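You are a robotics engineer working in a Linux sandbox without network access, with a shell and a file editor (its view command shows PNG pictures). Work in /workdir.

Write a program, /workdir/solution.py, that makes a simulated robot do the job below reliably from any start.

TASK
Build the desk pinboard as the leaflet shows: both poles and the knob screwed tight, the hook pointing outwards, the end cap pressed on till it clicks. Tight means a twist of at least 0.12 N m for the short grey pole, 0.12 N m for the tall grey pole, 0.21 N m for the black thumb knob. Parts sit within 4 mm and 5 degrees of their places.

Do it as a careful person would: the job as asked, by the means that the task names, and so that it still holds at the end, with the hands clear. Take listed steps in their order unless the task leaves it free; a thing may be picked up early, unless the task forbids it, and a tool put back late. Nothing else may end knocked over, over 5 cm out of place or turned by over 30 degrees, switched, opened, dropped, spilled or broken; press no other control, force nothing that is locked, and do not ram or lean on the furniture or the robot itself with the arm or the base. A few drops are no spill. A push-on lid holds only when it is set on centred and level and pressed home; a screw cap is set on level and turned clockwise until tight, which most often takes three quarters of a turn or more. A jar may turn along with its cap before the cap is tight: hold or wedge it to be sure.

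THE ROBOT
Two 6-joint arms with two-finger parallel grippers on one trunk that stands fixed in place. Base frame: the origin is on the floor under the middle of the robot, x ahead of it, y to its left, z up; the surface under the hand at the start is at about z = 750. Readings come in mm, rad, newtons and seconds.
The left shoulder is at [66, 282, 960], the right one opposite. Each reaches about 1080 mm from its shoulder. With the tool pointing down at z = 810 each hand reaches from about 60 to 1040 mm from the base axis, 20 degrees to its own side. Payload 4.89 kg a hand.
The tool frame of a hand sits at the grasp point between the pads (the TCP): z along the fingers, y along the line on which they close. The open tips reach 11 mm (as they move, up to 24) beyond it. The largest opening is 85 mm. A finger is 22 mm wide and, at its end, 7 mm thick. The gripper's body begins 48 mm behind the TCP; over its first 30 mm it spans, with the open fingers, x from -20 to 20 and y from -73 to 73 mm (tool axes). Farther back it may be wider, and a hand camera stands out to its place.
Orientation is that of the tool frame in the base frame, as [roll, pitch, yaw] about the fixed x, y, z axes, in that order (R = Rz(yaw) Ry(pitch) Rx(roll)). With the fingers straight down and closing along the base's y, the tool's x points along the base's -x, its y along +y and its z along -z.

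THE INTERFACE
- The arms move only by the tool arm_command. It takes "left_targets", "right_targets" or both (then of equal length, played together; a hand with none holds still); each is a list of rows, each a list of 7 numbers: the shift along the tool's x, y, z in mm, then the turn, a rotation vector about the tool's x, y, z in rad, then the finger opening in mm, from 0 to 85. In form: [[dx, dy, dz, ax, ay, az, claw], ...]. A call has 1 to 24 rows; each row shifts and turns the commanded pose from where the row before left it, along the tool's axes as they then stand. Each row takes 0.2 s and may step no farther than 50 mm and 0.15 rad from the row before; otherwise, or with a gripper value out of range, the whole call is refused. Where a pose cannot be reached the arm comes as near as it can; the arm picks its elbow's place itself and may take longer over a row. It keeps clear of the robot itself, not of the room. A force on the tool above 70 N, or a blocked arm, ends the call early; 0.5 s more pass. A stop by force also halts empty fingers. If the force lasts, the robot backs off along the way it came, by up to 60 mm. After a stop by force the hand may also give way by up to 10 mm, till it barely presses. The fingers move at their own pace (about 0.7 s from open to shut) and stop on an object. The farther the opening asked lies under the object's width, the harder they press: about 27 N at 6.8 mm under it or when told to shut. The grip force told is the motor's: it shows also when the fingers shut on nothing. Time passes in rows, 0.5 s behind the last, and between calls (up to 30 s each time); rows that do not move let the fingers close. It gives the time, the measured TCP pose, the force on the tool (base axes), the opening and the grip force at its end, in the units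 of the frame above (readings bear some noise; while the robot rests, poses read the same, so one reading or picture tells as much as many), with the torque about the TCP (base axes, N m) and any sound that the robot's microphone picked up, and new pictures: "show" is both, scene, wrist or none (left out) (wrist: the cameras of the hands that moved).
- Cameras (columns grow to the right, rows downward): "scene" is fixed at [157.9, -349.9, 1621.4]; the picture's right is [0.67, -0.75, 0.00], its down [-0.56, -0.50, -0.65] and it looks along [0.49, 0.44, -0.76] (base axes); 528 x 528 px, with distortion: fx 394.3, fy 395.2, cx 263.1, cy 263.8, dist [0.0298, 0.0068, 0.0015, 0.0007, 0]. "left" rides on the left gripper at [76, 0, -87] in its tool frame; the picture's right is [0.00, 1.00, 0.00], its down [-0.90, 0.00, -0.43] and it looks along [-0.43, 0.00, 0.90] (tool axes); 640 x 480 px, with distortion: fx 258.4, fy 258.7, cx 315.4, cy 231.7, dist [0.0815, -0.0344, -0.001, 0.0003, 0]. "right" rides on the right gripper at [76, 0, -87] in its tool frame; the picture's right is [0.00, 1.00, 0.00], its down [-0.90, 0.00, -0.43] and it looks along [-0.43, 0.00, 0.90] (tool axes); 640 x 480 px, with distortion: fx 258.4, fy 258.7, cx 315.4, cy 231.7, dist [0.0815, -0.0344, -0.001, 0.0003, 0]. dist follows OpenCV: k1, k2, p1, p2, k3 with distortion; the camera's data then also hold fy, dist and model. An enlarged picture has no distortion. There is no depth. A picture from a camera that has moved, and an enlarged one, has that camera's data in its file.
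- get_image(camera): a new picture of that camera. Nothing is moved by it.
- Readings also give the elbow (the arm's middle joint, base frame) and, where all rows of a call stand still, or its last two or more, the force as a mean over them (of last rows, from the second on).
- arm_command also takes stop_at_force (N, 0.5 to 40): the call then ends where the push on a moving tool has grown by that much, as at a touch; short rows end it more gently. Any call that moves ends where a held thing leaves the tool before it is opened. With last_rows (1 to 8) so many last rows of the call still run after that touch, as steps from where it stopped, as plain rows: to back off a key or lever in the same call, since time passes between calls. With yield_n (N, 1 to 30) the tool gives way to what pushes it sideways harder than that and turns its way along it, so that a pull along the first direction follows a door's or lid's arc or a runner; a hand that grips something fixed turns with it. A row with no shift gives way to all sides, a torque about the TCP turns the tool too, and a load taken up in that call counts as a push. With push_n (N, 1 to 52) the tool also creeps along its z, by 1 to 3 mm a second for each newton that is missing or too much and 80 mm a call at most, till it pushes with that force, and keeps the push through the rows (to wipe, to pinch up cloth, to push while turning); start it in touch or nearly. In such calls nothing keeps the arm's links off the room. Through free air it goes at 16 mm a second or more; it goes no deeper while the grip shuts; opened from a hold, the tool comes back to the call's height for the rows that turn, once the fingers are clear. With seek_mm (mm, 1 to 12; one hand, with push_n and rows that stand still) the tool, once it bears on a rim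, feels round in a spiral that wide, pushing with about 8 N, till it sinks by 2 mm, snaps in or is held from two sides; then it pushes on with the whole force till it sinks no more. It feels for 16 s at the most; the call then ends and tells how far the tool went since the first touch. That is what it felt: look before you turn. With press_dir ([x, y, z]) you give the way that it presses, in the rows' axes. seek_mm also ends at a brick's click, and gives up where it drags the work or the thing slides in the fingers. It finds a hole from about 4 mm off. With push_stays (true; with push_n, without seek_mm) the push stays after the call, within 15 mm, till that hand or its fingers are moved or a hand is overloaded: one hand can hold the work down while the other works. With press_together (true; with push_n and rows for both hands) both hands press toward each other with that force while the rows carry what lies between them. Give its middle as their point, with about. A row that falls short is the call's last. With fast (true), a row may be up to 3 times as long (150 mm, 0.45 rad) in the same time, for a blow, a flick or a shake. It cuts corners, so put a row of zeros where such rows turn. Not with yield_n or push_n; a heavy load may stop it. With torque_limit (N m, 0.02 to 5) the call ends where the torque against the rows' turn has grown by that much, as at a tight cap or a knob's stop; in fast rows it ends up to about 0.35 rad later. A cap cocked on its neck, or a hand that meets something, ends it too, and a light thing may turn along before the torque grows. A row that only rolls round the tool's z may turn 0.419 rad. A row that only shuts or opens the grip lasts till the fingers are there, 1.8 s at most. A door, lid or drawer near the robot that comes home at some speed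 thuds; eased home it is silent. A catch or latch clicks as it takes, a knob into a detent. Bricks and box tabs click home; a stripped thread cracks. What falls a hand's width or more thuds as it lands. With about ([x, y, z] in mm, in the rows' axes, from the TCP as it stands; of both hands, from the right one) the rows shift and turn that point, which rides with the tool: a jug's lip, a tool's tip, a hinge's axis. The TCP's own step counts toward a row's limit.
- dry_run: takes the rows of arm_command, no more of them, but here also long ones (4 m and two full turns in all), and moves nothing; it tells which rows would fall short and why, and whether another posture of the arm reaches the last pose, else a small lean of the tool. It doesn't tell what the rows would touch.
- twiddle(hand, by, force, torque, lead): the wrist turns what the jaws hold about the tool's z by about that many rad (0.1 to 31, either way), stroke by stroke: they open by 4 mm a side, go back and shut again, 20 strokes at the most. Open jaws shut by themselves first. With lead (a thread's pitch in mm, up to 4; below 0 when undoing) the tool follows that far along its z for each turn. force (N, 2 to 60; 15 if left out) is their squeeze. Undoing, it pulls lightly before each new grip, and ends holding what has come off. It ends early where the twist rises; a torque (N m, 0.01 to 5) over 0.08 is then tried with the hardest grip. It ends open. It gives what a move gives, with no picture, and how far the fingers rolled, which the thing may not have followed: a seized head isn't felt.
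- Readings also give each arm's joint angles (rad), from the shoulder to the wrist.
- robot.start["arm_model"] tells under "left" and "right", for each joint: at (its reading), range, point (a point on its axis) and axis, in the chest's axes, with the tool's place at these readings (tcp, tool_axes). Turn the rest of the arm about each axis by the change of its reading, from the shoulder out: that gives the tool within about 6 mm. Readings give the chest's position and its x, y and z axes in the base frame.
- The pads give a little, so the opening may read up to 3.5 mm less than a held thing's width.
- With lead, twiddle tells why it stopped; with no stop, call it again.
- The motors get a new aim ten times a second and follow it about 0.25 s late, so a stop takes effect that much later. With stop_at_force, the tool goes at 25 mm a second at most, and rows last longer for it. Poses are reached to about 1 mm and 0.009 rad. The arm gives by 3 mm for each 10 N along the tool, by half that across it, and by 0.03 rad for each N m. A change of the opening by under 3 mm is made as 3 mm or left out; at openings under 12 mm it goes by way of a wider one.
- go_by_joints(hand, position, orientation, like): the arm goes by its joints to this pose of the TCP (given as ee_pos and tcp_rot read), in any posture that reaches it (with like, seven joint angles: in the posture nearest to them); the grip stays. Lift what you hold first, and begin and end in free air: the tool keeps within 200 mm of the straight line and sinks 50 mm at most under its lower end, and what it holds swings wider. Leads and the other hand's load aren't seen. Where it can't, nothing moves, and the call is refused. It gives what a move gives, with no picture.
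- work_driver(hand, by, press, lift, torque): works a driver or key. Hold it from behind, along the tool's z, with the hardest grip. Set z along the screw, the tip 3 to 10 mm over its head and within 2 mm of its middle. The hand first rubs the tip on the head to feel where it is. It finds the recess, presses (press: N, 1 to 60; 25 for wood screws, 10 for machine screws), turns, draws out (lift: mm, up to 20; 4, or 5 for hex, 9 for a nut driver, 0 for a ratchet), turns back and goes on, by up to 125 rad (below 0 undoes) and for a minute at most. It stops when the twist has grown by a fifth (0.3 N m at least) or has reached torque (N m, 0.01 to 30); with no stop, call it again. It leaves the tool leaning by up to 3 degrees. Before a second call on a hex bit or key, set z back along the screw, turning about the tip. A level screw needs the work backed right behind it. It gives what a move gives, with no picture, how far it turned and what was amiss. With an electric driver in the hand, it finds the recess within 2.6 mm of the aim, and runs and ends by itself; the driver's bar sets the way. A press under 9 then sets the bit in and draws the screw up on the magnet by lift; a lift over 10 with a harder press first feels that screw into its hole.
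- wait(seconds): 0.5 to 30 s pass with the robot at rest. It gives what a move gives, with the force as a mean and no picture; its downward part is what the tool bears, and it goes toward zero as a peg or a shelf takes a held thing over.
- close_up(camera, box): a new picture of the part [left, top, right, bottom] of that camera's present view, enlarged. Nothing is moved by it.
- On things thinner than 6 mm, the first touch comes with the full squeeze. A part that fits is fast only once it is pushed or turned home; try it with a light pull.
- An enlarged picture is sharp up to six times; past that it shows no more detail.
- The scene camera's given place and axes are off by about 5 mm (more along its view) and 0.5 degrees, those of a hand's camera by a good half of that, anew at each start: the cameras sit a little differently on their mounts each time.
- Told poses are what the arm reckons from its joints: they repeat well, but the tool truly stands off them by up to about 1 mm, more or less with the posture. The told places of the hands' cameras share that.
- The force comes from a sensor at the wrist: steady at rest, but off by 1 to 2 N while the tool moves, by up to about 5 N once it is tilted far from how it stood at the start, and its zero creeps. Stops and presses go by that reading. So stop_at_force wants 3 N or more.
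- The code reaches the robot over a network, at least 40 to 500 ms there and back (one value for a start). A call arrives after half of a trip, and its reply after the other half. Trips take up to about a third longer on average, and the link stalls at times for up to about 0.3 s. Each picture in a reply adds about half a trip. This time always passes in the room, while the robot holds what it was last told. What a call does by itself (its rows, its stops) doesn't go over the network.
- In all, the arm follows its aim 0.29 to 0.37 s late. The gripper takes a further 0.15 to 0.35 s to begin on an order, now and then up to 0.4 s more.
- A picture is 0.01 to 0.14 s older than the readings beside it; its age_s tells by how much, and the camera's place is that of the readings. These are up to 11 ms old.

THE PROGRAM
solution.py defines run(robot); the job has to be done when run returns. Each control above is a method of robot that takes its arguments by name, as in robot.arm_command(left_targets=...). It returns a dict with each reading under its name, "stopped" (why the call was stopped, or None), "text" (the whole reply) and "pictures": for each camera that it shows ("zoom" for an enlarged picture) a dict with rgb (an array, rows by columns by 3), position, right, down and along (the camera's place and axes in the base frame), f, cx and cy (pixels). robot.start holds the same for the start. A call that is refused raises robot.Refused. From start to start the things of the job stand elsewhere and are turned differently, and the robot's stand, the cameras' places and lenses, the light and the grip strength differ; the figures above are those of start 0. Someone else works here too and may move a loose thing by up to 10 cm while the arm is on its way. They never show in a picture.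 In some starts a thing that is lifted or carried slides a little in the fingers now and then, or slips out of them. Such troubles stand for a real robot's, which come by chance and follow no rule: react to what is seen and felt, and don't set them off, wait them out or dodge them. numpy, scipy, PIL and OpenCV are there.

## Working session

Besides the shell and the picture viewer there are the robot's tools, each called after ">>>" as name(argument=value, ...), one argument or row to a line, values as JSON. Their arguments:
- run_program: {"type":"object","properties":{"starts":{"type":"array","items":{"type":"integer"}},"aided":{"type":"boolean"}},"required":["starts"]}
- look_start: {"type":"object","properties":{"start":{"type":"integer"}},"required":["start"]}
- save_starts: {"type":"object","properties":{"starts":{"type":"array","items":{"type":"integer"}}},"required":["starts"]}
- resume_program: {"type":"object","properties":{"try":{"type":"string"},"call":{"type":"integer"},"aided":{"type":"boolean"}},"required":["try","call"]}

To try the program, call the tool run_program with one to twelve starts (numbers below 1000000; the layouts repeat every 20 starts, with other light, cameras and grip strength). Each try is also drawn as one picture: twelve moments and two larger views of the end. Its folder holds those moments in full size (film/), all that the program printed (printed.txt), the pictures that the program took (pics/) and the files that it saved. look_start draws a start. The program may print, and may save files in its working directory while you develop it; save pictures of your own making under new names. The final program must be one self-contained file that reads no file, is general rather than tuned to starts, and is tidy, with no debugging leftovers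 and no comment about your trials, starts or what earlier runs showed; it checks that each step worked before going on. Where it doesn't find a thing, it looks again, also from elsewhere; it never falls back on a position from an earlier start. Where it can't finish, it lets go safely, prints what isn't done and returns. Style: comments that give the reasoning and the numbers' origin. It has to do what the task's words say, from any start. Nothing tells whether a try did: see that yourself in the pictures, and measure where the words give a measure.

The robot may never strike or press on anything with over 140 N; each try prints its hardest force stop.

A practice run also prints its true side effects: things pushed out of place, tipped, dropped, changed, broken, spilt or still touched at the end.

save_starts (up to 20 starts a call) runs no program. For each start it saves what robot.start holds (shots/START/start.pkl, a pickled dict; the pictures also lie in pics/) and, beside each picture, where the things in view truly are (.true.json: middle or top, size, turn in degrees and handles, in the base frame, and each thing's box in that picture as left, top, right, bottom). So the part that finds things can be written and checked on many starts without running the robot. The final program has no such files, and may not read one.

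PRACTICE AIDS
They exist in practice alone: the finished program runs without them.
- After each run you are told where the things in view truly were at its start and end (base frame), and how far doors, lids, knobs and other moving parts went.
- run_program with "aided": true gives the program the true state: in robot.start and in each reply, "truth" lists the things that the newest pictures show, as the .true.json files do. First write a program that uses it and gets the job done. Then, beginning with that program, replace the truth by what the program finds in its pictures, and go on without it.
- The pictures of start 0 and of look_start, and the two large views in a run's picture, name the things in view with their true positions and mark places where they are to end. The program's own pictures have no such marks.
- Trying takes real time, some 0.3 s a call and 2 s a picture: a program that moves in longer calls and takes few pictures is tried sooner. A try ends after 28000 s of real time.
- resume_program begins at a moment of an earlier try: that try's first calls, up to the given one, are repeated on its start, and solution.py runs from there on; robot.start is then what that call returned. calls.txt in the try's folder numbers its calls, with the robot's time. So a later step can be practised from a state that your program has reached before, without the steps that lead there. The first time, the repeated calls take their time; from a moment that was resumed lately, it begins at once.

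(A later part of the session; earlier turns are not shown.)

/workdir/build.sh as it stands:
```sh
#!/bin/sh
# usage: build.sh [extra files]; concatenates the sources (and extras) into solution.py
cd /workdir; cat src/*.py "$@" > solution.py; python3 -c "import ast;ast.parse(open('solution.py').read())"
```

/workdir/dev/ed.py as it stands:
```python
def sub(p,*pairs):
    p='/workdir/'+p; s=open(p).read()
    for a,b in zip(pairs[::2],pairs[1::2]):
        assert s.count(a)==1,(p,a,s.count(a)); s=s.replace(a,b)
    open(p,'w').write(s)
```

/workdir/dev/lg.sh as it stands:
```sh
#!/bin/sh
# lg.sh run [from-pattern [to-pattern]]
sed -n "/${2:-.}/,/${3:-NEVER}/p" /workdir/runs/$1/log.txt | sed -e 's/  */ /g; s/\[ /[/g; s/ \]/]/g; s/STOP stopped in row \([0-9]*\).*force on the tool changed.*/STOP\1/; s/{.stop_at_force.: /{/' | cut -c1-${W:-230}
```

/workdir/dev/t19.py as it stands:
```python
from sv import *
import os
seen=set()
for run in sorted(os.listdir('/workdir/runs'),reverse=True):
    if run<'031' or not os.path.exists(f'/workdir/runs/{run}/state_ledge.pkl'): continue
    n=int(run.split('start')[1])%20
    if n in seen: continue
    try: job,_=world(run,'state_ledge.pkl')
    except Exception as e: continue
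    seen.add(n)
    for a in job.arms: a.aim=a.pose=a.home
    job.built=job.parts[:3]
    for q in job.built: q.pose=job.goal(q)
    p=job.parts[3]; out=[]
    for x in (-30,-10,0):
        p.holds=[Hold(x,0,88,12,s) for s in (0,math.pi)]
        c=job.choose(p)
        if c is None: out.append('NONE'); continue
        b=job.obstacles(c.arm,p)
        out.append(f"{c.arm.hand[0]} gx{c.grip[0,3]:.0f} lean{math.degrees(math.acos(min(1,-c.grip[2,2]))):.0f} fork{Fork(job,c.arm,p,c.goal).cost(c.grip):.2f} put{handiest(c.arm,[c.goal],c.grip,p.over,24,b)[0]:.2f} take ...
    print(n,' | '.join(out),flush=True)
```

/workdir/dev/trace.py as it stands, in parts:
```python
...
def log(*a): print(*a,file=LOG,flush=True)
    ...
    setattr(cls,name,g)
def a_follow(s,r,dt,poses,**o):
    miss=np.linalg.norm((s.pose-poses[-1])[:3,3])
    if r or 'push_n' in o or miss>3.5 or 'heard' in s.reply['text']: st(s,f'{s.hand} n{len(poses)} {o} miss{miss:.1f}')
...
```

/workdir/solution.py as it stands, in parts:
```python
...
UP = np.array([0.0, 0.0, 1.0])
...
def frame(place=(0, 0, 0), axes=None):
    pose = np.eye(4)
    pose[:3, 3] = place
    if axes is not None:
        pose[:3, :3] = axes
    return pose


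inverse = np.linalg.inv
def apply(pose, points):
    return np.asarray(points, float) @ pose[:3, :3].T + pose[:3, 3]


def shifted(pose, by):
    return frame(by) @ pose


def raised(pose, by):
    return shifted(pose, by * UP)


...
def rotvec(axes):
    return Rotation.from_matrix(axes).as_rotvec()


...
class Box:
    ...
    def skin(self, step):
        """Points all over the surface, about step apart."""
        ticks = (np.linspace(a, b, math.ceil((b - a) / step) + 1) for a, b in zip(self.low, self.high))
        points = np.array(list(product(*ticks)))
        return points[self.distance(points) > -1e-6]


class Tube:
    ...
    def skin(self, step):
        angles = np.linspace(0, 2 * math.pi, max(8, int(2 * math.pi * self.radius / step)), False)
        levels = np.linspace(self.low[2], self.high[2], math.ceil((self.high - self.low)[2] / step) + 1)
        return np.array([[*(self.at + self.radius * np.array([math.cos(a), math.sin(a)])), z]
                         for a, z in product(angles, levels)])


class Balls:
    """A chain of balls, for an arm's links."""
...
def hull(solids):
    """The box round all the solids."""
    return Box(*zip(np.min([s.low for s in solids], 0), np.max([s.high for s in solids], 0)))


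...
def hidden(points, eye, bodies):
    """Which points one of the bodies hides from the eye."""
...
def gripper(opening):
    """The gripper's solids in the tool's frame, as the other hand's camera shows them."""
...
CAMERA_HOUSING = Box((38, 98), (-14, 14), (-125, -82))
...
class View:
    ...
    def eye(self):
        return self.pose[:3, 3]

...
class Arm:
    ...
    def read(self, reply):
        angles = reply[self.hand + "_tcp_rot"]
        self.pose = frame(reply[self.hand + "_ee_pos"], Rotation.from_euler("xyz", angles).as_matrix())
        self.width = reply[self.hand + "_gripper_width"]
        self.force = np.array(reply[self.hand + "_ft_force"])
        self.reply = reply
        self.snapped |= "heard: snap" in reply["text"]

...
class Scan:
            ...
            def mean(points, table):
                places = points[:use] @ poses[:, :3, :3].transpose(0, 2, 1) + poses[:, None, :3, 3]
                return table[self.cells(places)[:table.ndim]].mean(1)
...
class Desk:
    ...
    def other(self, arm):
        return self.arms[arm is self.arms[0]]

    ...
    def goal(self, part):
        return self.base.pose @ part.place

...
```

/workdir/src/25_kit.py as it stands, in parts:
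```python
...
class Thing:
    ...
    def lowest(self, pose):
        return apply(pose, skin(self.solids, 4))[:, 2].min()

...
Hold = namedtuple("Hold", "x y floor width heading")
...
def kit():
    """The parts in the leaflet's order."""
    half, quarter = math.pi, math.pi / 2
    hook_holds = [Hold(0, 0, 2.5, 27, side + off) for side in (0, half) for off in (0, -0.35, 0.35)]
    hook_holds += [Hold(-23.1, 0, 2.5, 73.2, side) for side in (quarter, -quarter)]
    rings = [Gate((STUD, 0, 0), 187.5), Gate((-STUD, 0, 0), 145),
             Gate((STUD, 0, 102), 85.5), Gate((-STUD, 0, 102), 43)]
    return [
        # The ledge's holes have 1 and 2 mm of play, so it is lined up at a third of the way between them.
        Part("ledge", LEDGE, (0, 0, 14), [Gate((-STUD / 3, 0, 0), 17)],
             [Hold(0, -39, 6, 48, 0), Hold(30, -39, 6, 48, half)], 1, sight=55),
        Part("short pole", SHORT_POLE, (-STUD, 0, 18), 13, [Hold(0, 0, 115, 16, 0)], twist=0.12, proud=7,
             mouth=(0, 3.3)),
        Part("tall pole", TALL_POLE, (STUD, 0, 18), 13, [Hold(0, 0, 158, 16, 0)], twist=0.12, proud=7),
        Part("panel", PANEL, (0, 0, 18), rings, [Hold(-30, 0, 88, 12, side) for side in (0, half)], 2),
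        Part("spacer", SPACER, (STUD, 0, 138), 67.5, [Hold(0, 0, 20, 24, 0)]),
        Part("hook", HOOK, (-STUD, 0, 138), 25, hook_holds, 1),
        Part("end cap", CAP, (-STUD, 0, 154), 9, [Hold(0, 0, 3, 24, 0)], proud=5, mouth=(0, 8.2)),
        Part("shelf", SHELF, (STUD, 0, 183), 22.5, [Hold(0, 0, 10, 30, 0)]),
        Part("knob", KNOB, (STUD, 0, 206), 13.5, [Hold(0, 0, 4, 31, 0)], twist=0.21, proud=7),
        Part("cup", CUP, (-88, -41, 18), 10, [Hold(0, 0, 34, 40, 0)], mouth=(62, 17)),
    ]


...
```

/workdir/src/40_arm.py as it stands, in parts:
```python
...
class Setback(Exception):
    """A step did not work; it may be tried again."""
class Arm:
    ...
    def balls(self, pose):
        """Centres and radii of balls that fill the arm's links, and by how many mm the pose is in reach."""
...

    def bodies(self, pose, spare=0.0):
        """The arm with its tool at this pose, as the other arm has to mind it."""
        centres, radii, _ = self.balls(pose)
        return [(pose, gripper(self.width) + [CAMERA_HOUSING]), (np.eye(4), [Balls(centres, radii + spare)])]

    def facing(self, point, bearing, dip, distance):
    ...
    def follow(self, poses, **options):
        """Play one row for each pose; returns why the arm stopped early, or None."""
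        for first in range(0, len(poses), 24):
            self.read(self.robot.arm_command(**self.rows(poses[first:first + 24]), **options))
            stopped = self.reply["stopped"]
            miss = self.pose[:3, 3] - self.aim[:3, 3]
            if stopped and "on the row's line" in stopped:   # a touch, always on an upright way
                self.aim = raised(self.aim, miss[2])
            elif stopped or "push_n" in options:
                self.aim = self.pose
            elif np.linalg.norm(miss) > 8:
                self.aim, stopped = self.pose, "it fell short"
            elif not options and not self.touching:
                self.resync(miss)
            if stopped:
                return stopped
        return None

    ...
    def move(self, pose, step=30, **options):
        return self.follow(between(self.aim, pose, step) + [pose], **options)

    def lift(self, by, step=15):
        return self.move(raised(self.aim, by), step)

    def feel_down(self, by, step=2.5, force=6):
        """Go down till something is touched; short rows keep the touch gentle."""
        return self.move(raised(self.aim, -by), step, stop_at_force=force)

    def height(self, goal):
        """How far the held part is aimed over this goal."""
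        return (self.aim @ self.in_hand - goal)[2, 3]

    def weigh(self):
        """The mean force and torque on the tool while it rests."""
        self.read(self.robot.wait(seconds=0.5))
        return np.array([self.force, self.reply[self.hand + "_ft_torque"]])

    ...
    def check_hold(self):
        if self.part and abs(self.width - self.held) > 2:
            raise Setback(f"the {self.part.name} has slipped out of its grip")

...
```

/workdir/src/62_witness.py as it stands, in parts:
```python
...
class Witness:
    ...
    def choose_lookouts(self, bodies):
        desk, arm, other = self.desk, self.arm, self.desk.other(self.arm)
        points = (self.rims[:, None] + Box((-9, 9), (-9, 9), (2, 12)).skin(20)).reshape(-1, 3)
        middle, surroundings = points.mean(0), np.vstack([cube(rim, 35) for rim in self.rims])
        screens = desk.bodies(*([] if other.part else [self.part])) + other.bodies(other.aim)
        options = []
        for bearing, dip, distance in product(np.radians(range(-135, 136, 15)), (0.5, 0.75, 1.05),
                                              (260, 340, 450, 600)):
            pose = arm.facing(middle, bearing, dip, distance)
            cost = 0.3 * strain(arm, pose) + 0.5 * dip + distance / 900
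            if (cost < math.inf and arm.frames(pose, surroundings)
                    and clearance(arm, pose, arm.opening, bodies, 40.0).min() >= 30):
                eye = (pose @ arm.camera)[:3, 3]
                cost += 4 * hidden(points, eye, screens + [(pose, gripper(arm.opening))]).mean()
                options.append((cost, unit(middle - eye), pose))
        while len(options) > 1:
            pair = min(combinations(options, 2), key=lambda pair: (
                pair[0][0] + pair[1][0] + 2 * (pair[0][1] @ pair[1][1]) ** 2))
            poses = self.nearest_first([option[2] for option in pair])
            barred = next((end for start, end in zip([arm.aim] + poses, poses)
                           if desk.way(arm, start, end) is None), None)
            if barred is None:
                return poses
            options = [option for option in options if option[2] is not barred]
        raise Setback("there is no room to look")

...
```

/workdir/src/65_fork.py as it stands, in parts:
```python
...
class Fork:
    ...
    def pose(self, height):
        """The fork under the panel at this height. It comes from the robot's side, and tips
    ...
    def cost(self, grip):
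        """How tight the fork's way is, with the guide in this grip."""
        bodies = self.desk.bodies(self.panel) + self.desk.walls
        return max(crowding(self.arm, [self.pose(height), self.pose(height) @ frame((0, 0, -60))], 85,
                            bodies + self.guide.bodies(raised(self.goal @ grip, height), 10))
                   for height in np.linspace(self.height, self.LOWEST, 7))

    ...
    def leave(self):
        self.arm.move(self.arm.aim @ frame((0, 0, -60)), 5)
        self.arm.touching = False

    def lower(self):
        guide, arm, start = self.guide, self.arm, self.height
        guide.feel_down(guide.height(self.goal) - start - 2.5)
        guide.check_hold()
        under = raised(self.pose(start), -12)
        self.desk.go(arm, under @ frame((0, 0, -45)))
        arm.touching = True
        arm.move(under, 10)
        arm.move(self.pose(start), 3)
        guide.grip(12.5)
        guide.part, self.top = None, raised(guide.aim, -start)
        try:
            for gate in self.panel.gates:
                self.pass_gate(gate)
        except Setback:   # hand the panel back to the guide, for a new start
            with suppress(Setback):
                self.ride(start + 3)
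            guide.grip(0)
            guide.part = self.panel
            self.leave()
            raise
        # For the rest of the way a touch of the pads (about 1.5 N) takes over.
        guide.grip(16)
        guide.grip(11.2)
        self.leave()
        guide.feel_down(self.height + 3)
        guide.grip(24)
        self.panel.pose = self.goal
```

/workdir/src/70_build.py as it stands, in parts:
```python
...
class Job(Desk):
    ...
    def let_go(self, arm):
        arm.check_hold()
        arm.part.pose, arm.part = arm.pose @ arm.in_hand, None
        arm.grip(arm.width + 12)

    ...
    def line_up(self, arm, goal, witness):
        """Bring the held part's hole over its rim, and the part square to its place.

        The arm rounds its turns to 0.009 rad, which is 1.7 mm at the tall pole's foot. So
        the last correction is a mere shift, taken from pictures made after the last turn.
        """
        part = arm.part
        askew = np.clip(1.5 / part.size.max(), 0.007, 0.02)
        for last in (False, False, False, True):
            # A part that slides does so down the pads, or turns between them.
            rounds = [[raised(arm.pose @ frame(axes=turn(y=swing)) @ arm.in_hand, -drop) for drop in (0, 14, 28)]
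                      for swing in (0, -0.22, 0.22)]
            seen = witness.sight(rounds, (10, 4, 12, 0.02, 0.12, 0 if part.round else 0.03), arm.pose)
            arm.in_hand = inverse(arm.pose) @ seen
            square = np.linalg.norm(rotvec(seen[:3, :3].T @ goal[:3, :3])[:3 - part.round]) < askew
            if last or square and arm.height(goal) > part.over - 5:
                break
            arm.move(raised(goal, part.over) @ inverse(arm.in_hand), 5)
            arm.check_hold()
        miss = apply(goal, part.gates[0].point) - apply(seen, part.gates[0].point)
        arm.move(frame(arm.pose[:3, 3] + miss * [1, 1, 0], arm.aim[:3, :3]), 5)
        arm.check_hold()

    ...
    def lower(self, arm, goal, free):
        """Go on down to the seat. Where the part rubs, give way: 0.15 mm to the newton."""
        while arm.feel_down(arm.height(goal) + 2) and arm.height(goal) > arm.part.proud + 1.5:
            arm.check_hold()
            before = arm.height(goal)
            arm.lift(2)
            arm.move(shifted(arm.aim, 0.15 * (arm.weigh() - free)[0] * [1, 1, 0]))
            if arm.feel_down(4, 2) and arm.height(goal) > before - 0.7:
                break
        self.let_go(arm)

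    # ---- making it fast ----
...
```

```bash
cd /workdir && W=200 sh dev/lg.sh 036_start73 '===== cup' | grep -v '_board' | head -50
```

```text
===== cup t1616
 choose cup: left w40 grip [-1. 0. 58.] lean 10 roll -1.29 at [782. 502. 750.] (2.2s)
 [left n20 {} miss4.3] t1625 p[779.3 499.9 859.7] F[1.4 1.1 0.] T[-0.16 0.21 0.04] w62.5 
 fit v234 cup_loose_part sup 0.95 n463 shift [0.4 1.2 0.7] r[0. 0. -0.]
 [shut] t1632 p[782.6 501.5 808.9] F[0.8 0.6 0.1] T[-0.06 0.18 0.04] w40.0 
 lookouts right [0. -395. 223.] [-258. -149. 170.] (0.7s)
 guesses 0.65/100/z-1 0.67/111/z-0 0.31/-53/z-29
 fit v239 cup_sight_part sup 0.67 n407 shift [-0.8 0.8 -13.8] r[0.6 1.8 0.]
 SIGHT cup [0.3 -3.9 35.6] r[-2.4 1.5 90.1]
 guesses 0.74/129/z-1 0.72/119/z-1 0.38/-12/z-28
 fit v247 cup_sight_part sup 0.74 n376 shift [-1.2 1. 1.] r[-0.1 -0.7 0.]
 SIGHT cup [-1.1 2.3 34.8] r[0.9 -0.8 89.7]
 w [-0.39 0.18 34.55] F[1.6 0.6 -0.6] T[-0.07 0.23 0.01]
 w [-0.6 -0.12 8.25] F[0.9 0.6 -1.] T[-0.06 0.11 0.01]
 w [-0.6 -0.12 7.05] F[1.3 0. -0.5] T[0.01 0.17 0.05]
 w [-0.29 0.38 5.15] F[0.9 -0.2 -0.5] T[0.02 0.12 0.02]
 [left n4 {6} miss6.8] t1674 p[677.5 154.8 832.1] F[0.6 0.2 -0.9] T[-0.02 0.05 -0.01] w40.0 rel [-0.1 0.4 4.9] r[0.9 -0.8 89.7] STOP3
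 w [-0.09 0.47 6.85] F[0.4 0.5 -1.1] T[-0.07 0.05 0.01]
 [left n3 {6} miss6.8] t1680 p[677.5 154.7 832.] F[1.1 -0.1 -0.4] T[-0.01 0.2 0.01] w40.0 rel [-0.2 0.7 4.8] r[1.3 -0.9 89.7] STOP3
 w [-0.12 0.56 6.77] F[1.1 0.5 -1.2] T[-0.05 0.14 0.]
 [left n3 {6} miss6.7] t1687 p[677.4 154.5 831.9] F[1.4 -0.4 -0.7] T[0.07 0.15 0.02] w40.0 rel [-0.2 0.8 4.7] r[1.7 -0.9 89.7] STOP3
 w [-0.05 0.8 6.59] F[1.5 -0.3 -1.2] T[0.05 0.17 0.05]
 [left n3 {6} miss6.7] t1693 p[677. 154.2 832.] F[0.7 0.1 -0.3] T[-0.01 0.06 0.03] w40.0 rel [-0.1 0.6 4.8] r[2. -0.9 89.7] STOP3
 w [-0.22 0.88 6.5] F[1.5 0.2 -1.1] T[-0.02 0.2 0.02]
 [left n3 {6} miss6.3] t1699 p[676.8 153.9 831.5] F[1.2 0.3 -0.4] T[-0.04 0.13 0.02] w40.0 rel [-0.1 0.6 4.3] r[2.3 -0.8 89.6] STOP3
 w [-0.12 0.45 6.42] F[1.3 0.8 -1.5] T[-0.08 0.16 -0.02]
 [left n3 {6} miss6.3] t1706 p[676.7 153.8 831.5] F[0.6 0. -0.2] T[0. 0.12 0.01] w40.0 rel [-0.4 0.7 4.4] r[2.8 -0.7 89.8] STOP3
 w [-0.47 0.48 6.15] F[1.1 0.5 -0.7] T[-0.05 0.14 0.]
 [left n3 {6} miss6.0] t1712 p[676.5 153.5 831.2] F[0.7 0.3 -0.6] T[-0.06 0.1 0.02] w40.0 rel [-0.2 0.8 4.1] r[3.1 -0.8 89.7] STOP3
 w [-0.04 0.67 5.78] F[1.5 0. -1.7] T[0.01 0.18 0.04]
 [left n3 {6} miss6.2] t1718 p[675.9 153.3 831.4] F[0.7 0.3 -1.5] T[-0.06 0.18 0.03] w40.0 rel [-0.1 0.4 4.3] r[3.2 -1. 89.7] STOP3
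 w [-0.15 0.67 6.2] F[1.3 0.4 -1.3] T[-0.03 0.17 0.01]
 [left n3 {6} miss6.2] t1725 p[676. 153. 831.3] F[1.3 0.4 -0.7] T[-0.05 0.15 0.01] w40.0 rel [0.3 0.6 4.2] r[3.3 -1. 89.7] STOP3
 w [0.05 0.77 6.] F[1.1 0.5 -1.4] T[-0.06 0.14 0.01]
 [left n3 {6} miss5.8] t1731 p[675.4 153. 830.9] F[1.4 0. 0.2] T[-0.02 0.12 0.04] w40.0 rel [0.2 0.4 3.8] r[3.7 -1.4 89.7] STOP3
 w [0.35 0.52 5.52] F[0.9 0.2 -1.] T[-0.04 0.1 0.02]
 [left n3 {6} miss5.6] t1738 p[675.5 153.1 830.7] F[1. 0.2 -0.5] T[0. 0.09 0.02] w40.0 rel [0.1 0.5 3.6] r[3.7 -1.4 89.7] STOP3
 w [0.15 0.42 5.62] F[1.1 0.1 -1.1] T[0. 0.14 0.02]
 [left n3 {6} miss5.6] t1744 p[675.1 153. 830.7] F[1.2 0.9 -0.1] T[-0.13 0.19 -0.01] w40.0 rel [0.2 0.4 3.6] r[3.9 -1.6 89.9] STOP3
 w [0.13 0.23 5.45] F[1.5 0.3 -1.6] T[-0.02 0.17 0.01]
 [left n3 {6} miss5.6] t1750 p[674.8 153.3 830.6] F[1. 0.2 -0.7] T[-0.03 0.1 0.03] w40.0 rel [-0.1 0.1 3.5] r[3.9 -1.6 89.9] STOP3
 w [0.13 0.33 5.25] F[1.5 0.1 -1.2] T[-0.01 0.18 0.03]
 [left n3 {6} miss5.2] t1757 p[674.8 153. 830.2] F[1.2 0.4 -1.1] T[-0.06 0.11 0.03] w40.0 rel [0.2 0.4 3.2] r[4.1 -1.9 89.9] STOP3
 w [0.13 0.22 5.07] F[2. 0. -1.2] T[0.02 0.27 0.03]
 [left n3 {6} miss2.8] t1762 p[674.6 153. 830.2] F[1.1 -0.2 -0.5] T[0.01 0.12 0.04] w40.0 rel [0.2 0.2 3.2] r[4.1 -1.9 89.9] STOP3
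 [left n4 {20} miss4.4] t1768 p[672.4 151.9 875.6] F[1.1 0.2 -1.6] T[-0.02 0.09 0.01] w51.4 
 [left n4 {20} miss5.7] t1770 p[671.2 151.3 890.1] F[1.1 -0.1 -1.5] T[0.04 0.12 0.02] w51.4 
 [left n4 {20} miss6.6] t1772 p[670.2 151.6 905.2] F[1.5 0.3 -1.2] T[-0.02 0.18 0.01] w51.4 
 [left n4 {20} miss6.9] t1773 p[670.1 151. 920.2] F[1.2 -0.1 -2.] T[0.02 0.11 0.01] w51.4 
 [left n4 {20} miss8.6] t1775 p[668.6 150.2 935.4] F[1.6 0.6 -1.7] T[-0.05 0.16 0.04] w51.4 
```

```bash
cd /workdir && grep -rhoE "stopped in row [0-9]+.{0,330}" runs/01*/log.txt runs/02[0-4]*/log.txt runs/00*/printed.txt runs/01*/printed.txt 2>/dev/null | sed -E 's/[0-9]+(\.[0-9]+)?/N/g' | sort | uniq -c | sort -rn | head -8; tail -5 runs/036_start73/calls.txt | cut -c1-400
```

```text
    139 stopped in row N (left hand): the force on the tool changed by as much as w 
     67 stopped in row N (right hand): the force on the tool changed by as much as  
     17 stopped in row N (left hand): the force on the tool changed by as much as  
      6 stopped in row N (right hand): the force on the tool changed by as much as 
      6 stopped in row N (left hand): the force on the tool changed by as much as w ['stops so far: N, the hardest at N N']
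      4 stopped in row N (right hand): the held thing left the tool; the commanded pose is now the measured one
      2 stopped in row N (right hand): the held thing left the tool; the commanded  
      2 stopped in row N (left hand): the held thing left the tool; the commanded p 
808 1987.9 s arm_command
809 1988.1 s close_up
810 1988.3 s close_up
811 1990.2 s close_up
812 1995.5 s arm_command
```

```bash
cd /workdir && PYTHONPATH=dev python - <<'EOF'
from ed import sub
sub('src/40_arm.py','''                self.aim = raised(self.aim, miss[2])
''','''                self.aim = frame(self.aim[:3, 3] + miss[2] * UP, self.pose[:3, :3])
''','''    def bodies(self, pose, spare=0.0):
        """The arm with its tool at this pose, as the other arm has to mind it."""
        centres, radii, _ = self.balls(pose)
        return [(pose, gripper(self.width) + [CAMERA_HOUSING]), (np.eye(4), [Balls(centres, radii + spare)])]
''','''    def bodies(self, pose, spare=0.0, opening=None):
        """The arm with its tool at this pose, as the other arm has to mind it."""
        centres, radii, _ = self.balls(pose)
        return [(pose, gripper(opening or self.width) + [CAMERA_HOUSING]),
                (np.eye(4), [Balls(centres, radii + spare)])]
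''')
sub('src/25_kit.py','[Hold(-30, 0, 88, 12, side) for side in (0, half)]','[Hold(0, 0, 88, 12, side) for side in (0, half)]')
sub('src/65_fork.py','raised(self.goal @ grip, height), 10))','raised(self.goal @ grip, height), 10, 16))',
'''            guide.part = self.panel
            self.leave()
''','''            guide.part = self.panel
            self.leave()
            guide.move(raised(guide.aim, 40), 5, stop_at_force=10)
''')
sub('src/62_witness.py','''        screens = desk.bodies(*([] if other.part else [self.part])) + other.bodies(other.aim)
''','''        screens, held = desk.bodies(self.part) + other.bodies(other.aim), [self.part.body] * bool(other.part)
        corners = apply(self.part.pose, self.part.hull.skin(60))
''','''                eye = (pose @ arm.camera)[:3, 3]
                cost += 4 * hidden(points, eye, screens + [(pose, gripper(arm.opening))]).mean()
''','''                eye, in_the_way = (pose @ arm.camera)[:3, 3], screens + [(pose, gripper(arm.opening))]
                cost += 4 * hidden(points, eye, in_the_way + held).mean() + 2 * hidden(corners, eye, in_the_way).mean()
''')
sub('src/70_build.py','''            square = np.linalg.norm(rotvec(seen[:3, :3].T @ goal[:3, :3])[:3 - part.round]) < askew
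            if last or square and arm.height(goal) > part.over - 5:
                break
            arm.move(raised(goal, part.over) @ inverse(arm.in_hand), 5)
            arm.check_hold()
''','''            askew = np.linalg.norm(rotvec(seen[:3, :3].T @ goal[:3, :3])[:3 - part.round])
            if askew < (0.06 if last else square) and arm.height(goal) > part.over - 5:
                break
            if last:
                raise Setback(f"the {part.name} does not stay put in the fingers")
            sag = part.lowest(raised(goal, part.over)) - part.lowest(seen)
            if sag > 10:   # it may hang beside the rim, and must not be swung against it
                arm.lift(sag, 5)
            arm.move(raised(goal, part.over) @ inverse(arm.in_hand), 5)
            arm.check_hold()
''','''        askew = np.clip(1.5 / part.size.max(), 0.007, 0.02)
''','''        square = np.clip(1.5 / part.size.max(), 0.007, 0.02)
''','''        while arm.feel_down(arm.height(goal) + 2) and arm.height(goal) > arm.part.proud + 1.5:
            arm.check_hold()
            before = arm.height(goal)
            arm.lift(2)
            arm.move(shifted(arm.aim, 0.15 * (arm.weigh() - free)[0] * [1, 1, 0]))
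            if arm.feel_down(4, 2) and arm.height(goal) > before - 0.7:
                break
        self.let_go(arm)
''','''        axes, before = arm.aim[:3, :3], math.inf
        while arm.feel_down(arm.height(goal) + 2) and arm.part.proud + 1.5 < arm.height(goal) < before - 0.7:
            arm.check_hold()
            before = arm.height(goal)
            arm.move(frame(arm.aim[:3, 3] + 2 * UP, axes))   # each stop leaves the hand a little turned
            arm.move(shifted(arm.aim, 0.15 * (arm.weigh() - free)[0] * [1, 1, 0]))
        self.let_go(arm)
''')
sub('dev/trace.py',"def a_follow(s,r,dt,poses,**o):\n","SAID=set()\ndef a_follow(s,r,dt,poses,**o):\n    if r and r[-60:] not in SAID and len(SAID)<6: SAID.add(r[-60:]); log('FULLTEXT',r)\n")
EOF
./build.sh; python dev/undef.py solution.py; sed -i 's/for x in (-30,-10,0):/for x in (0,):/' dev/t19.py; cd dev; python t19.py
```

```text
unused {'run'}
unused methods []
long lines [1671]
11 l gx0 lean0 fork0.01 put0.50 take0.45 gl0
17 l gx0 lean0 fork0.84 put0.51 take0.50 gl0
15 l gx0 lean0 fork0.84 put0.50 take0.51 gl0
14 l gx0 lean0 fork0.84 put0.49 take0.53 gl0
13 l gx0 lean0 fork0.84 put0.50 take0.54 gl0
10 l gx0 lean0 fork0.01 put0.45 take0.50 gl0
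9 l gx0 lean0 fork0.84 put0.48 take0.52 gl0
8 l gx0 lean0 fork0.01 put0.44 take0.48 gl0
7 l gx0 lean0 fork0.84 put0.53 take0.58 gl0
6 l gx0 lean0 fork0.84 put0.51 take0.54 gl0
5 l gx0 lean0 fork0.84 put0.48 take0.53 gl0
4 l gx0 lean0 fork0.84 put0.52 take0.57 gl-0
3 l gx0 lean0 fork0.84 put0.49 take0.48 gl0
2 l gx0 lean0 fork0.84 put0.44 take0.46 gl0
1 l gx0 lean0 fork0.84 put0.43 take0.36 gl-0
0 l gx0 lean0 fork0.84 put0.50 take0.51 gl0
12 l gx0 lean0 fork0.84 put0.52 take0.52 gl0
```

```bash
cd /workdir && ./build.sh dev/trace.py && python -c "import ast;ast.parse(open('solution.py').read())"
```

```text
(no output)
```

>>> run_program(
  starts=[96,98,99,111,112,106],
)

```text
start 96: the program ran to its end; ended at 1805 s after 721 calls; force stops 0; side effects: none; picture: runs/037_start96/film.png
truly, at the start (base frame, mm): pinboard base middle [757.0, 154.0, 765.0], turned -87.0 degrees; pen ledge middle [622.0, 141.0, 760.0], turned -95.0 degrees; pink felt panel middle [886.0, 455.0, 816.0], turned -89.0 degrees; headset hook middle [645.0, 622.0, 761.0], turned 22.0 degrees; purple spacer middle [598.0, -310.0, 772.0], turned 112.0 degrees; small maple shelf middle [688.0, 470.0, 761.0], turned -116.0 degrees; teal pen cup middle [784.0, 638.0, 781.0], turned -112.0 degrees; short grey pole middle [742.0, -132.0, 828.0], turned -119.0 degrees; tall grey pole middle [711.0, -188.0, 857.0], turned -119.0 degrees; cream end cap middle [709.0, -320.0, 760.0], turned -1.0 degrees; black thumb knob middle [690.0, -53.0, 760.0], turned -19.0 degrees; pole block middle [727.0, -160.0, 768.0], turned -119.0 degrees; board wiper middle [660.0, -385.0, 760.0], turned 4.0 degrees; yellow card pack middle [800.0, -385.0, 760.0], turned -6.0 degrees
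truly, at the end (base frame, mm): pinboard base middle [756.0, 154.0, 765.0], turned -87.0 degrees; pen ledge middle [753.0, 154.0, 774.0], turned -87.0 degrees; pink felt panel middle [779.0, 155.0, 828.0], turned 93.0 degrees; headset hook middle [772.0, 313.0, 898.0], turned -87.0 degrees; purple spacer middle [787.0, 21.0, 910.0], turned 140.0 degrees; small maple shelf middle [787.0, 21.0, 944.0], turned -143.0 degrees; teal pen cup middle [733.0, 241.0, 799.0], turned -176.0 degrees; short grey pole middle [773.0, 290.0, 840.0], turned -48.0 degrees; tall grey pole middle [786.0, 20.0, 869.0], turned -113.0 degrees; cream end cap middle [773.0, 290.0, 914.0], turned 60.0 degrees; black thumb knob middle [786.0, 20.0, 966.0], turned -16.0 degrees
truly, parts that move: brown kit box lid flap turns from 90 (shut) to 0 (open) degrees: 0 at the start, 0 to 0 on the way, 0 at the end; brown kit box left lid wing turns from 90 (shut) to 0 (open) degrees: 0 at the start, 0 to 0 on the way, 0 at the end; brown kit box lid turns from 90 (shut) to 0 (open) degrees: 0 at the start, 0 to 0 on the way, 0 at the end
Setback: the ledge has slipped out of its grip
Setback: the hook has slipped out of its grip
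The pinboard is built.

start 98: the program ran to its end; ended at 1740 s after 647 calls; force stops 0; side effects: none; picture: runs/037_start98/film.png
truly, at the start (base frame, mm): pinboard base middle [735.0, 113.0, 765.0], turned -95.0 degrees; pen ledge middle [587.0, 135.0, 760.0], turned -94.0 degrees; pink felt panel middle [867.0, 421.0, 816.0], turned -98.0 degrees; headset hook middle [741.0, 505.0, 761.0], turned -103.0 degrees; purple spacer middle [716.0, -120.0, 772.0], turned 167.0 degrees; small maple shelf middle [595.0, 497.0, 761.0], turned -28.0 degrees; teal pen cup middle [765.0, 610.0, 781.0], turned -66.0 degrees; short grey pole middle [774.0, -200.0, 828.0], turned -106.0 degrees; tall grey pole middle [756.0, -261.0, 857.0], turned -106.0 degrees; cream end cap middle [641.0, -118.0, 760.0], turned -19.0 degrees; black thumb knob middle [593.0, -190.0, 760.0], turned 170.0 degrees; board wiper middle [610.0, -385.0, 760.0], turned 4.0 degrees; pole block middle [765.0, -231.0, 768.0], turned -106.0 degrees; panel rest middle [867.0, 421.0, 764.0], turned -98.0 degrees; pinboard leaflet middle [909.0, 40.0, 895.0], turned -90.0 degrees; yellow card pack middle [750.0, -385.0, 760.0], turned -6.0 degrees
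truly, at the end (base frame, mm): pinboard base middle [736.0, 113.0, 765.0], turned -95.0 degrees; pen ledge middle [733.0, 114.0, 774.0], turned -95.0 degrees; pink felt panel middle [758.0, 111.0, 828.0], turned 85.0 degrees; headset hook middle [772.0, 269.0, 898.0], turned -95.0 degrees; purple spacer middle [748.0, -23.0, 910.0], turned -171.0 degrees; small maple shelf middle [748.0, -23.0, 944.0], turned -88.0 degrees; teal pen cup middle [725.0, 203.0, 799.0], turned -144.0 degrees; short grey pole middle [770.0, 246.0, 840.0], turned -69.0 degrees; tall grey pole middle [747.0, -23.0, 869.0], turned -94.0 degrees; cream end cap middle [770.0, 246.0, 914.0], turned 2.0 degrees; black thumb knob middle [747.0, -23.0, 966.0], turned 161.0 degrees
truly, parts that move: brown kit box lid flap turns from 90 (shut) to 0 (open) degrees: 0 at the start, 0 to 0 on the way, 0 at the end
Setback: the shelf has slipped out of its grip
The pinboard is built.

start 99: the program ran to its end; ended at 1916 s after 633 calls; force stops 0; side effects: none; picture: runs/037_start99/film.png
truly, at the start (base frame, mm): pinboard base middle [601.0, 146.0, 765.0], turned -89.0 degrees; pen ledge middle [489.0, 150.0, 760.0], turned -90.0 degrees; pink felt panel middle [647.0, 487.0, 816.0], turned -72.0 degrees; headset hook middle [776.0, 480.0, 761.0], turned 84.0 degrees; purple spacer middle [695.0, 28.0, 772.0], turned 7.0 degrees; small maple shelf middle [509.0, 390.0, 761.0], turned -92.0 degrees; teal pen cup middle [506.0, 617.0, 781.0], turned 165.0 degrees; short grey pole middle [666.0, -117.0, 828.0], turned -73.0 degrees; tall grey pole middle [684.0, -178.0, 857.0], turned -73.0 degrees; cream end cap middle [534.0, -59.0, 760.0], turned 23.0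 degrees; black thumb knob middle [537.0, -156.0, 760.0], turned -22.0 degrees; panel rest middle [647.0, 487.0, 764.0], turned -72.0 degrees; pole block middle [675.0, -148.0, 768.0], turned -73.0 degrees; pinboard leaflet middle [809.0, 40.0, 895.0], turned -90.0 degrees
truly, at the end (base frame, mm): pinboard base middle [602.0, 146.0, 765.0], turned -88.0 degrees; pen ledge middle [600.0, 146.0, 774.0], turned -88.0 degrees; pink felt panel middle [625.0, 147.0, 828.0], turned 92.0 degrees; headset hook middle [620.0, 306.0, 898.0], turned -88.0 degrees; purple spacer middle [629.0, 11.0, 910.0], turned -5.0 degrees; small maple shelf middle [629.0, 12.0, 944.0], turned -141.0 degrees; teal pen cup middle [583.0, 235.0, 799.0], turned 98.0 degrees; short grey pole middle [621.0, 282.0, 840.0], turned -45.0 degrees; tall grey pole middle [629.0, 12.0, 869.0], turned -58.0 degrees; cream end cap middle [621.0, 282.0, 914.0], turned 47.0 degrees; black thumb knob middle [629.0, 12.0, 966.0], turned -26.0 degrees
truly, parts that move: brown kit box lid flap turns from 90 (shut) to 0 (open) degrees: 0 at the start, 0 to 0 on the way, 0 at the end; brown kit box lid turns from 90 (shut) to 0 (open) degrees: 0 at the start, 0 to 0 on the way, 0 at the end
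Setback: the shelf has slipped out of its grip
The pinboard is built.

start 111: the program ran to its end; ended at 1984 s after 684 calls; force stops 0; side effects: none; picture: runs/037_start111/film.png
truly, at the start (base frame, mm): pinboard base middle [682.0, -31.0, 765.0], turned 85.0 degrees; pen ledge middle [539.0, 31.0, 760.0], turned -91.0 degrees; pink felt panel middle [663.0, 297.0, 816.0], turned -76.0 degrees; headset hook middle [868.0, 200.0, 761.0], turned 93.0 degrees; purple spacer middle [488.0, -275.0, 772.0], turned -99.0 degrees; small maple shelf middle [522.0, 415.0, 761.0], turned -24.0 degrees; teal pen cup middle [774.0, 501.0, 781.0], turned 26.0 degrees; short grey pole middle [688.0, -263.0, 828.0], turned -80.0 degrees; tall grey pole middle [699.0, -326.0, 857.0], turned -80.0 degrees; cream end cap middle [575.0, -327.0, 760.0], turned -76.0 degrees; black thumb knob middle [557.0, -175.0, 760.0], turned -45.0 degrees; panel rest middle [663.0, 297.0, 764.0], turned -76.0 degrees; pole block middle [694.0, -294.0, 768.0], turned -80.0 degrees; pinboard leaflet middle [835.0, -135.0, 895.0], turned -88.0 degrees
truly, at the end (base frame, mm): pinboard base middle [681.0, -31.0, 765.0], turned 85.0 degrees; pen ledge middle [684.0, -31.0, 774.0], turned 85.0 degrees; pink felt panel middle [658.0, -28.0, 828.0], turned -95.0 degrees; headset hook middle [643.0, -186.0, 898.0], turned 83.0 degrees; purple spacer middle [671.0, 106.0, 910.0], turned -78.0 degrees; small maple shelf middle [672.0, 105.0, 944.0], turned -61.0 degrees; teal pen cup middle [691.0, -120.0, 799.0], turned -70.0 degrees; short grey pole middle [646.0, -163.0, 840.0], turned -36.0 degrees; tall grey pole middle [671.0, 106.0, 869.0], turned -54.0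 degrees; cream end cap middle [646.0, -163.0, 914.0], turned -64.0 degrees; black thumb knob middle [671.0, 106.0, 966.0], turned -57.0 degrees
truly, parts that move: brown kit box lid turns from 90 (shut) to 0 (open) degrees: 0 at the start, 0 to 0 on the way, 0 at the end; brown kit box lid flap turns from 90 (shut) to 0 (open) degrees: 0 at the start, 0 to 0 on the way, 0 at the end
The pinboard is built.

start 112: the program ran to its end; ended at 1890 s after 637 calls; force stops 0; side effects: none; picture: runs/037_start112/film.png
truly, at the start (base frame, mm): pinboard base middle [716.0, 30.0, 765.0], turned -93.0 degrees; pen ledge middle [586.0, 33.0, 760.0], turned -90.0 degrees; pink felt panel middle [806.0, 375.0, 816.0], turned -90.0 degrees; headset hook middle [887.0, 147.0, 761.0], turned 124.0 degrees; purple spacer middle [809.0, 14.0, 772.0], turned 76.0 degrees; small maple shelf middle [604.0, 295.0, 761.0], turned -112.0 degrees; teal pen cup middle [722.0, 292.0, 781.0], turned 81.0 degrees; short grey pole middle [689.0, -296.0, 828.0], turned -92.0 degrees; tall grey pole middle [687.0, -360.0, 857.0], turned -92.0 degrees; cream end cap middle [542.0, -158.0, 760.0], turned -4.0 degrees; black thumb knob middle [559.0, -316.0, 760.0], turned 68.0 degrees; pole block middle [688.0, -328.0, 768.0], turned -92.0 degrees; board wiper middle [610.0, -485.0, 760.0], turned 4.0 degrees; panel rest middle [806.0, 375.0, 764.0], turned -90.0 degrees; yellow card pack middle [750.0, -485.0, 760.0], turned -6.0 degrees
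truly, at the end (base frame, mm): pinboard base middle [716.0, 29.0, 765.0], turned -93.0 degrees; pen ledge middle [713.0, 29.0, 774.0], turned -92.0 degrees; pink felt panel middle [739.0, 29.0, 828.0], turned 87.0 degrees; headset hook middle [745.0, 187.0, 898.0], turned -91.0 degrees; purple spacer middle [733.0, -106.0, 910.0], turned 87.0 degrees; small maple shelf middle [733.0, -107.0, 944.0], turned -146.0 degrees; teal pen cup middle [702.0, 118.0, 799.0], turned 86.0 degrees; short grey pole middle [745.0, 163.0, 840.0], turned -19.0 degrees; tall grey pole middle [733.0, -106.0, 869.0], turned -90.0 degrees; cream end cap middle [745.0, 163.0, 914.0], turned 26.0 degrees; black thumb knob middle [733.0, -106.0, 966.0], turned 74.0 degrees
truly, parts that move: brown kit box lid turns from 90 (shut) to 0 (open) degrees: 0 at the start, 0 to 0 on the way, 0 at the end; brown kit box lid flap turns from 90 (shut) to 0 (open) degrees: 0 at the start, 0 to 0 on the way, 0 at the end; brown kit box left lid wing turns from 90 (shut) to 0 (open) degrees: 0 at the start, 0 to 0 on the way, 0 at the end
The pinboard is built.

start 106: the program ran to its end; ended at 1815 s after 654 calls; force stops 0; side effects: none; picture: runs/037_start106/film.png
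truly, at the start (base frame, mm): pinboard base middle [712.0, 50.0, 765.0], turned -90.0 degrees; pen ledge middle [578.0, 48.0, 760.0], turned 96.0 degrees; pink felt panel middle [853.0, 366.0, 816.0], turned -72.0 degrees; headset hook middle [723.0, 323.0, 761.0], turned -151.0 degrees; purple spacer middle [803.0, 0.0, 772.0], turned -37.0 degrees; small maple shelf middle [690.0, 435.0, 761.0], turned -1.0 degrees; teal pen cup middle [621.0, 295.0, 781.0], turned 83.0 degrees; short grey pole middle [781.0, -305.0, 828.0], turned -93.0 degrees; tall grey pole middle [778.0, -369.0, 857.0], turned -93.0 degrees; cream end cap middle [713.0, -159.0, 760.0], turned 71.0 degrees; black thumb knob middle [714.0, -212.0, 760.0], turned -16.0 degrees; board wiper middle [610.0, -485.0, 760.0], turned 4.0 degrees; pole block middle [779.0, -337.0, 768.0], turned -93.0 degrees; panel rest middle [853.0, 366.0, 764.0], turned -72.0 degrees; yellow card pack middle [750.0, -485.0, 760.0], turned -6.0 degrees; pinboard leaflet middle [909.0, -60.0, 895.0], turned -90.0 degrees
truly, at the end (base frame, mm): pinboard base middle [712.0, 50.0, 765.0], turned -90.0 degrees; pen ledge middle [709.0, 49.0, 774.0], turned -90.0 degrees; pink felt panel middle [735.0, 50.0, 828.0], turned -90.0 degrees; headset hook middle [736.0, 208.0, 899.0], turned -90.0 degrees; purple spacer middle [735.0, -85.0, 910.0], turned -127.0 degrees; small maple shelf middle [735.0, -85.0, 944.0], turned -98.0 degrees; teal pen cup middle [694.0, 136.0, 799.0], turned 80.0 degrees; short grey pole middle [735.0, 185.0, 840.0], turned -20.0 degrees; tall grey pole middle [735.0, -85.0, 869.0], turned -85.0 degrees; cream end cap middle [735.0, 185.0, 914.0], turned 44.0 degrees; black thumb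 knob middle [735.0, -85.0, 966.0], turned -78.0 degrees
truly, parts that move: brown kit box lid flap turns from 90 (shut) to 0 (open) degrees: 0 at the start, 0 to 0 on the way, 0 at the end; brown kit box lid turns from 90 (shut) to 0 (open) degrees: 0 at the start, 0 to 0 on the way, 0 at the end
The pinboard is built.
```

```bash
cd /workdir && for r in 96 98 99; do echo "--- $r"; W=170 sh dev/lg.sh 037_start$r | grep -E '=====|PRINT|MADE|EXAMINED|STAND|relocate|SURVEY|STOP stopped|FULLTEXT|FINISH|choose (ledge|hook|shelf)' ; done; grep -h FULLTEXT runs/037*/log.txt | sort | uniq | cut -c1-420 | head -5
```

```text
--- 96
SURVEY v1 4s missing: [] 
SURVEY v5 40s missing: [] 
===== ledge t127
 choose ledge: left w48 grip [0. -39. 27.] lean 0 roll 1.41 at [648. 139. 750.] (0.8s)
FULLTEXT stopped in row 5 (left hand): the held thing left the tool; the commanded pose is now the measured one
 [left n7 {} miss37.9] t148 p[703.7 150. 854.2] F[0.1 -0.3 0.5] T[0.02 0. -0.01] w10.0 rel [2. -37.1 63.] r[-0.5 -0.1 -2.3] STOP stopped in row 5 (left hand): the held th
PRINT Setback: the ledge has slipped out of its grip
SURVEY v16 8s missing: ['ledge'] 
 MADE ledge lead [647. 143. 760.] t0 -> [648. 143. 761.] t0 sup 0.87 ev 347 rival 94 mouth sunk False (3s)
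EXAMINED ledge True [673.8 144.8 750.] r[0. 0. -87.1] astray False
===== ledge t212
 choose ledge: left w48 grip [0. -39. 27.] lean 0 roll 1.28 at [674. 145. 750.] (0.8s)
===== short pole t341
FULLTEXT stopped in row 4 (left hand): the force on the tool changed by as much as was asked; the commanded pose now lies on the row's line, as far along as the tool got
===== tall pole t553
===== panel t805
===== spacer t972
===== hook t1064
 choose hook: left w73.2 grip [-23. -1. 21.] lean 30 roll -1.61 at [667. 632. 750.] (1.5s)
 [left n23 {} miss337.8] t1081 p[646. 623.7 911.1] F[0.9 0.3 0.8] T[-0.11 0.08 0.05] w14.0 rel [-347.3 -89. 1.4] r[-0.1 -0.2 108.7] STOP stopped in row 4 (left hand): the
PRINT Setback: the hook has slipped out of its grip
SURVEY v189 7s missing: ['hook'] 
 MADE hook lead [669. 613. 761.] t0 -> [670. 613. 762.] t0 sup 0.84 ev 138 rival 52 mouth sunk False (5s)
EXAMINED hook True [676.3 635.2 750.] r[0. 0. 74.] astray False
===== hook t1146
 choose hook: left w27 grip [-5. -2. 29.] lean 30 roll -1.25 at [676. 635. 750.] (1.6s)
===== end cap t1238
FULLTEXT it fell short
===== shelf t1347
 choose shelf: left w30 grip [0. 0. 33.] lean 0 roll 0.04 at [689. 471. 750.] (1.6s)
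===== knob t1430
===== cup t1695
PRINT The pinboard is built.
FINISH t1800 cpu347
--- 98
SURVEY v1 4s missing: [] 
SURVEY v5 39s missing: [] 
===== ledge t134
 choose ledge: left w48 grip [0. -39. 27.] lean 0 roll 1.37 at [611. 133. 750.] (1.0s)
FULLTEXT stopped in row 7 (left hand): the force on the tool changed by as much as was asked; the commanded pose now lies on the row's line, as far along as the tool got
===== short pole t227
===== tall pole t461
===== panel t687
===== spacer t868
===== hook t962
 choose hook: left w73.2 grip [-23. 0. 18.] lean 0 roll 0.55 at [735. 482. 750.] (1.7s)
===== end cap t1046
FULLTEXT it fell short
===== shelf t1193
 choose shelf: left w30 grip [0. 0. 33.] lean 0 roll 0.07 at [593. 497. 750.] (1.3s)
FULLTEXT stopped in row 6 (left hand): the held thing left the tool; the commanded pose is now the measured one
 [left n6 {} miss0.4] t1208 p[593.7 496.7 838.4] F[0.3 -0.7 -0.6] T[0.13 0.07 -0.03] w0.0 rel [-506.4 -195.1 -128.8] r[0.1 -0.1 113.5] STOP stopped in row 6 (left hand): 
PRINT Setback: the shelf has slipped out of its grip
SURVEY v190 7s missing: ['shelf'] 
 MADE shelf lead [594. 497. 762.] t0 -> [594. 497. 762.] t0 sup 0.89 ev 278 rival 182 mouth sunk False (4s)
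EXAMINED shelf True [594.4 497.1 750.] r[0. 0. 0.] astray False
===== shelf t1273
 choose shelf: left w30 grip [0. 0. 33.] lean 0 roll -0.13 at [594. 497. 750.] (1.3s)
===== knob t1364
===== cup t1634
PRINT The pinboard is built.
FINISH t1733 cpu284
--- 99
SURVEY v1 4s missing: [] 
SURVEY v5 40s missing: [] 
FULLTEXT stopped in row 5 (right hand): the force on the tool changed by as much as was asked; the commanded pose now lies on the row's line, as far along as the tool got
 MADE spacer lead [589. -242. 773.] t0 -> [588. -241. 773.] t0 sup 0.94 ev 177 rival 176 mouth sunk False (3s)
EXAMINED spacer True [588.5 -241.2 750.] r[0. 0. 0.] astray False
relocate spacer 24 True 32s
===== ledge t211
 choose ledge: left w48 grip [0. -39. 27.] lean 0 roll 1.27 at [515. 151. 750.] (1.0s)
===== short pole t319
===== tall pole t546
===== panel t794
===== spacer t972
===== hook t1080
 choose hook: left w73.2 grip [-23. 0. 18.] lean 0 roll -2.73 at [779. 504. 750.] (2.8s)
===== end cap t1180
FULLTEXT it fell short
===== shelf t1319
 choose shelf: left w30 grip [0. 0. 33.] lean 0 roll 0.11 at [509. 391. 750.] (0.9s)
FULLTEXT stopped in row 6 (left hand): the held thing left the tool; the commanded pose is now the measured one
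 [left n6 {} miss0.3] t1335 p[510. 391.8 838.9] F[-0.4 0.6 1.5] T[-0.11 -0.04 -0.05] w0.0 rel [-381.2 -108.4 -127.6] r[0. -0. 95.7] STOP stopped in row 6 (left hand): the
PRINT Setback: the shelf has slipped out of its grip
SURVEY v166 7s missing: ['shelf'] 
 MADE shelf lead [509. 393. 762.] t0 -> [510. 393. 762.] t0 sup 0.94 ev 282 rival 195 mouth sunk False (4s)
EXAMINED shelf True [509.7 392.6 750.] r[0. 0. 0.] astray False
===== shelf t1407
 choose shelf: left w30 grip [0. 0. 33.] lean 0 roll -0.02 at [510. 393. 750.] (1.1s)
===== knob t1504
===== cup t1788
PRINT The pinboard is built.
FINISH t1904 cpu297
FULLTEXT it fell short
FULLTEXT stopped in row 4 (left hand): the force on the tool changed by as much as was asked; the commanded pose now lies on the row's line, as far along as the tool got
FULLTEXT stopped in row 5 (left hand): the force on the tool changed by as much as was asked; the commanded pose now lies on the row's line, as far along as the tool got
FULLTEXT stopped in row 5 (left hand): the held thing left the tool; the commanded pose is now the measured one
FULLTEXT stopped in row 5 (right hand): the force on the tool changed by as much as was asked; the commanded pose now lies on the row's line, as far along as the tool got
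```

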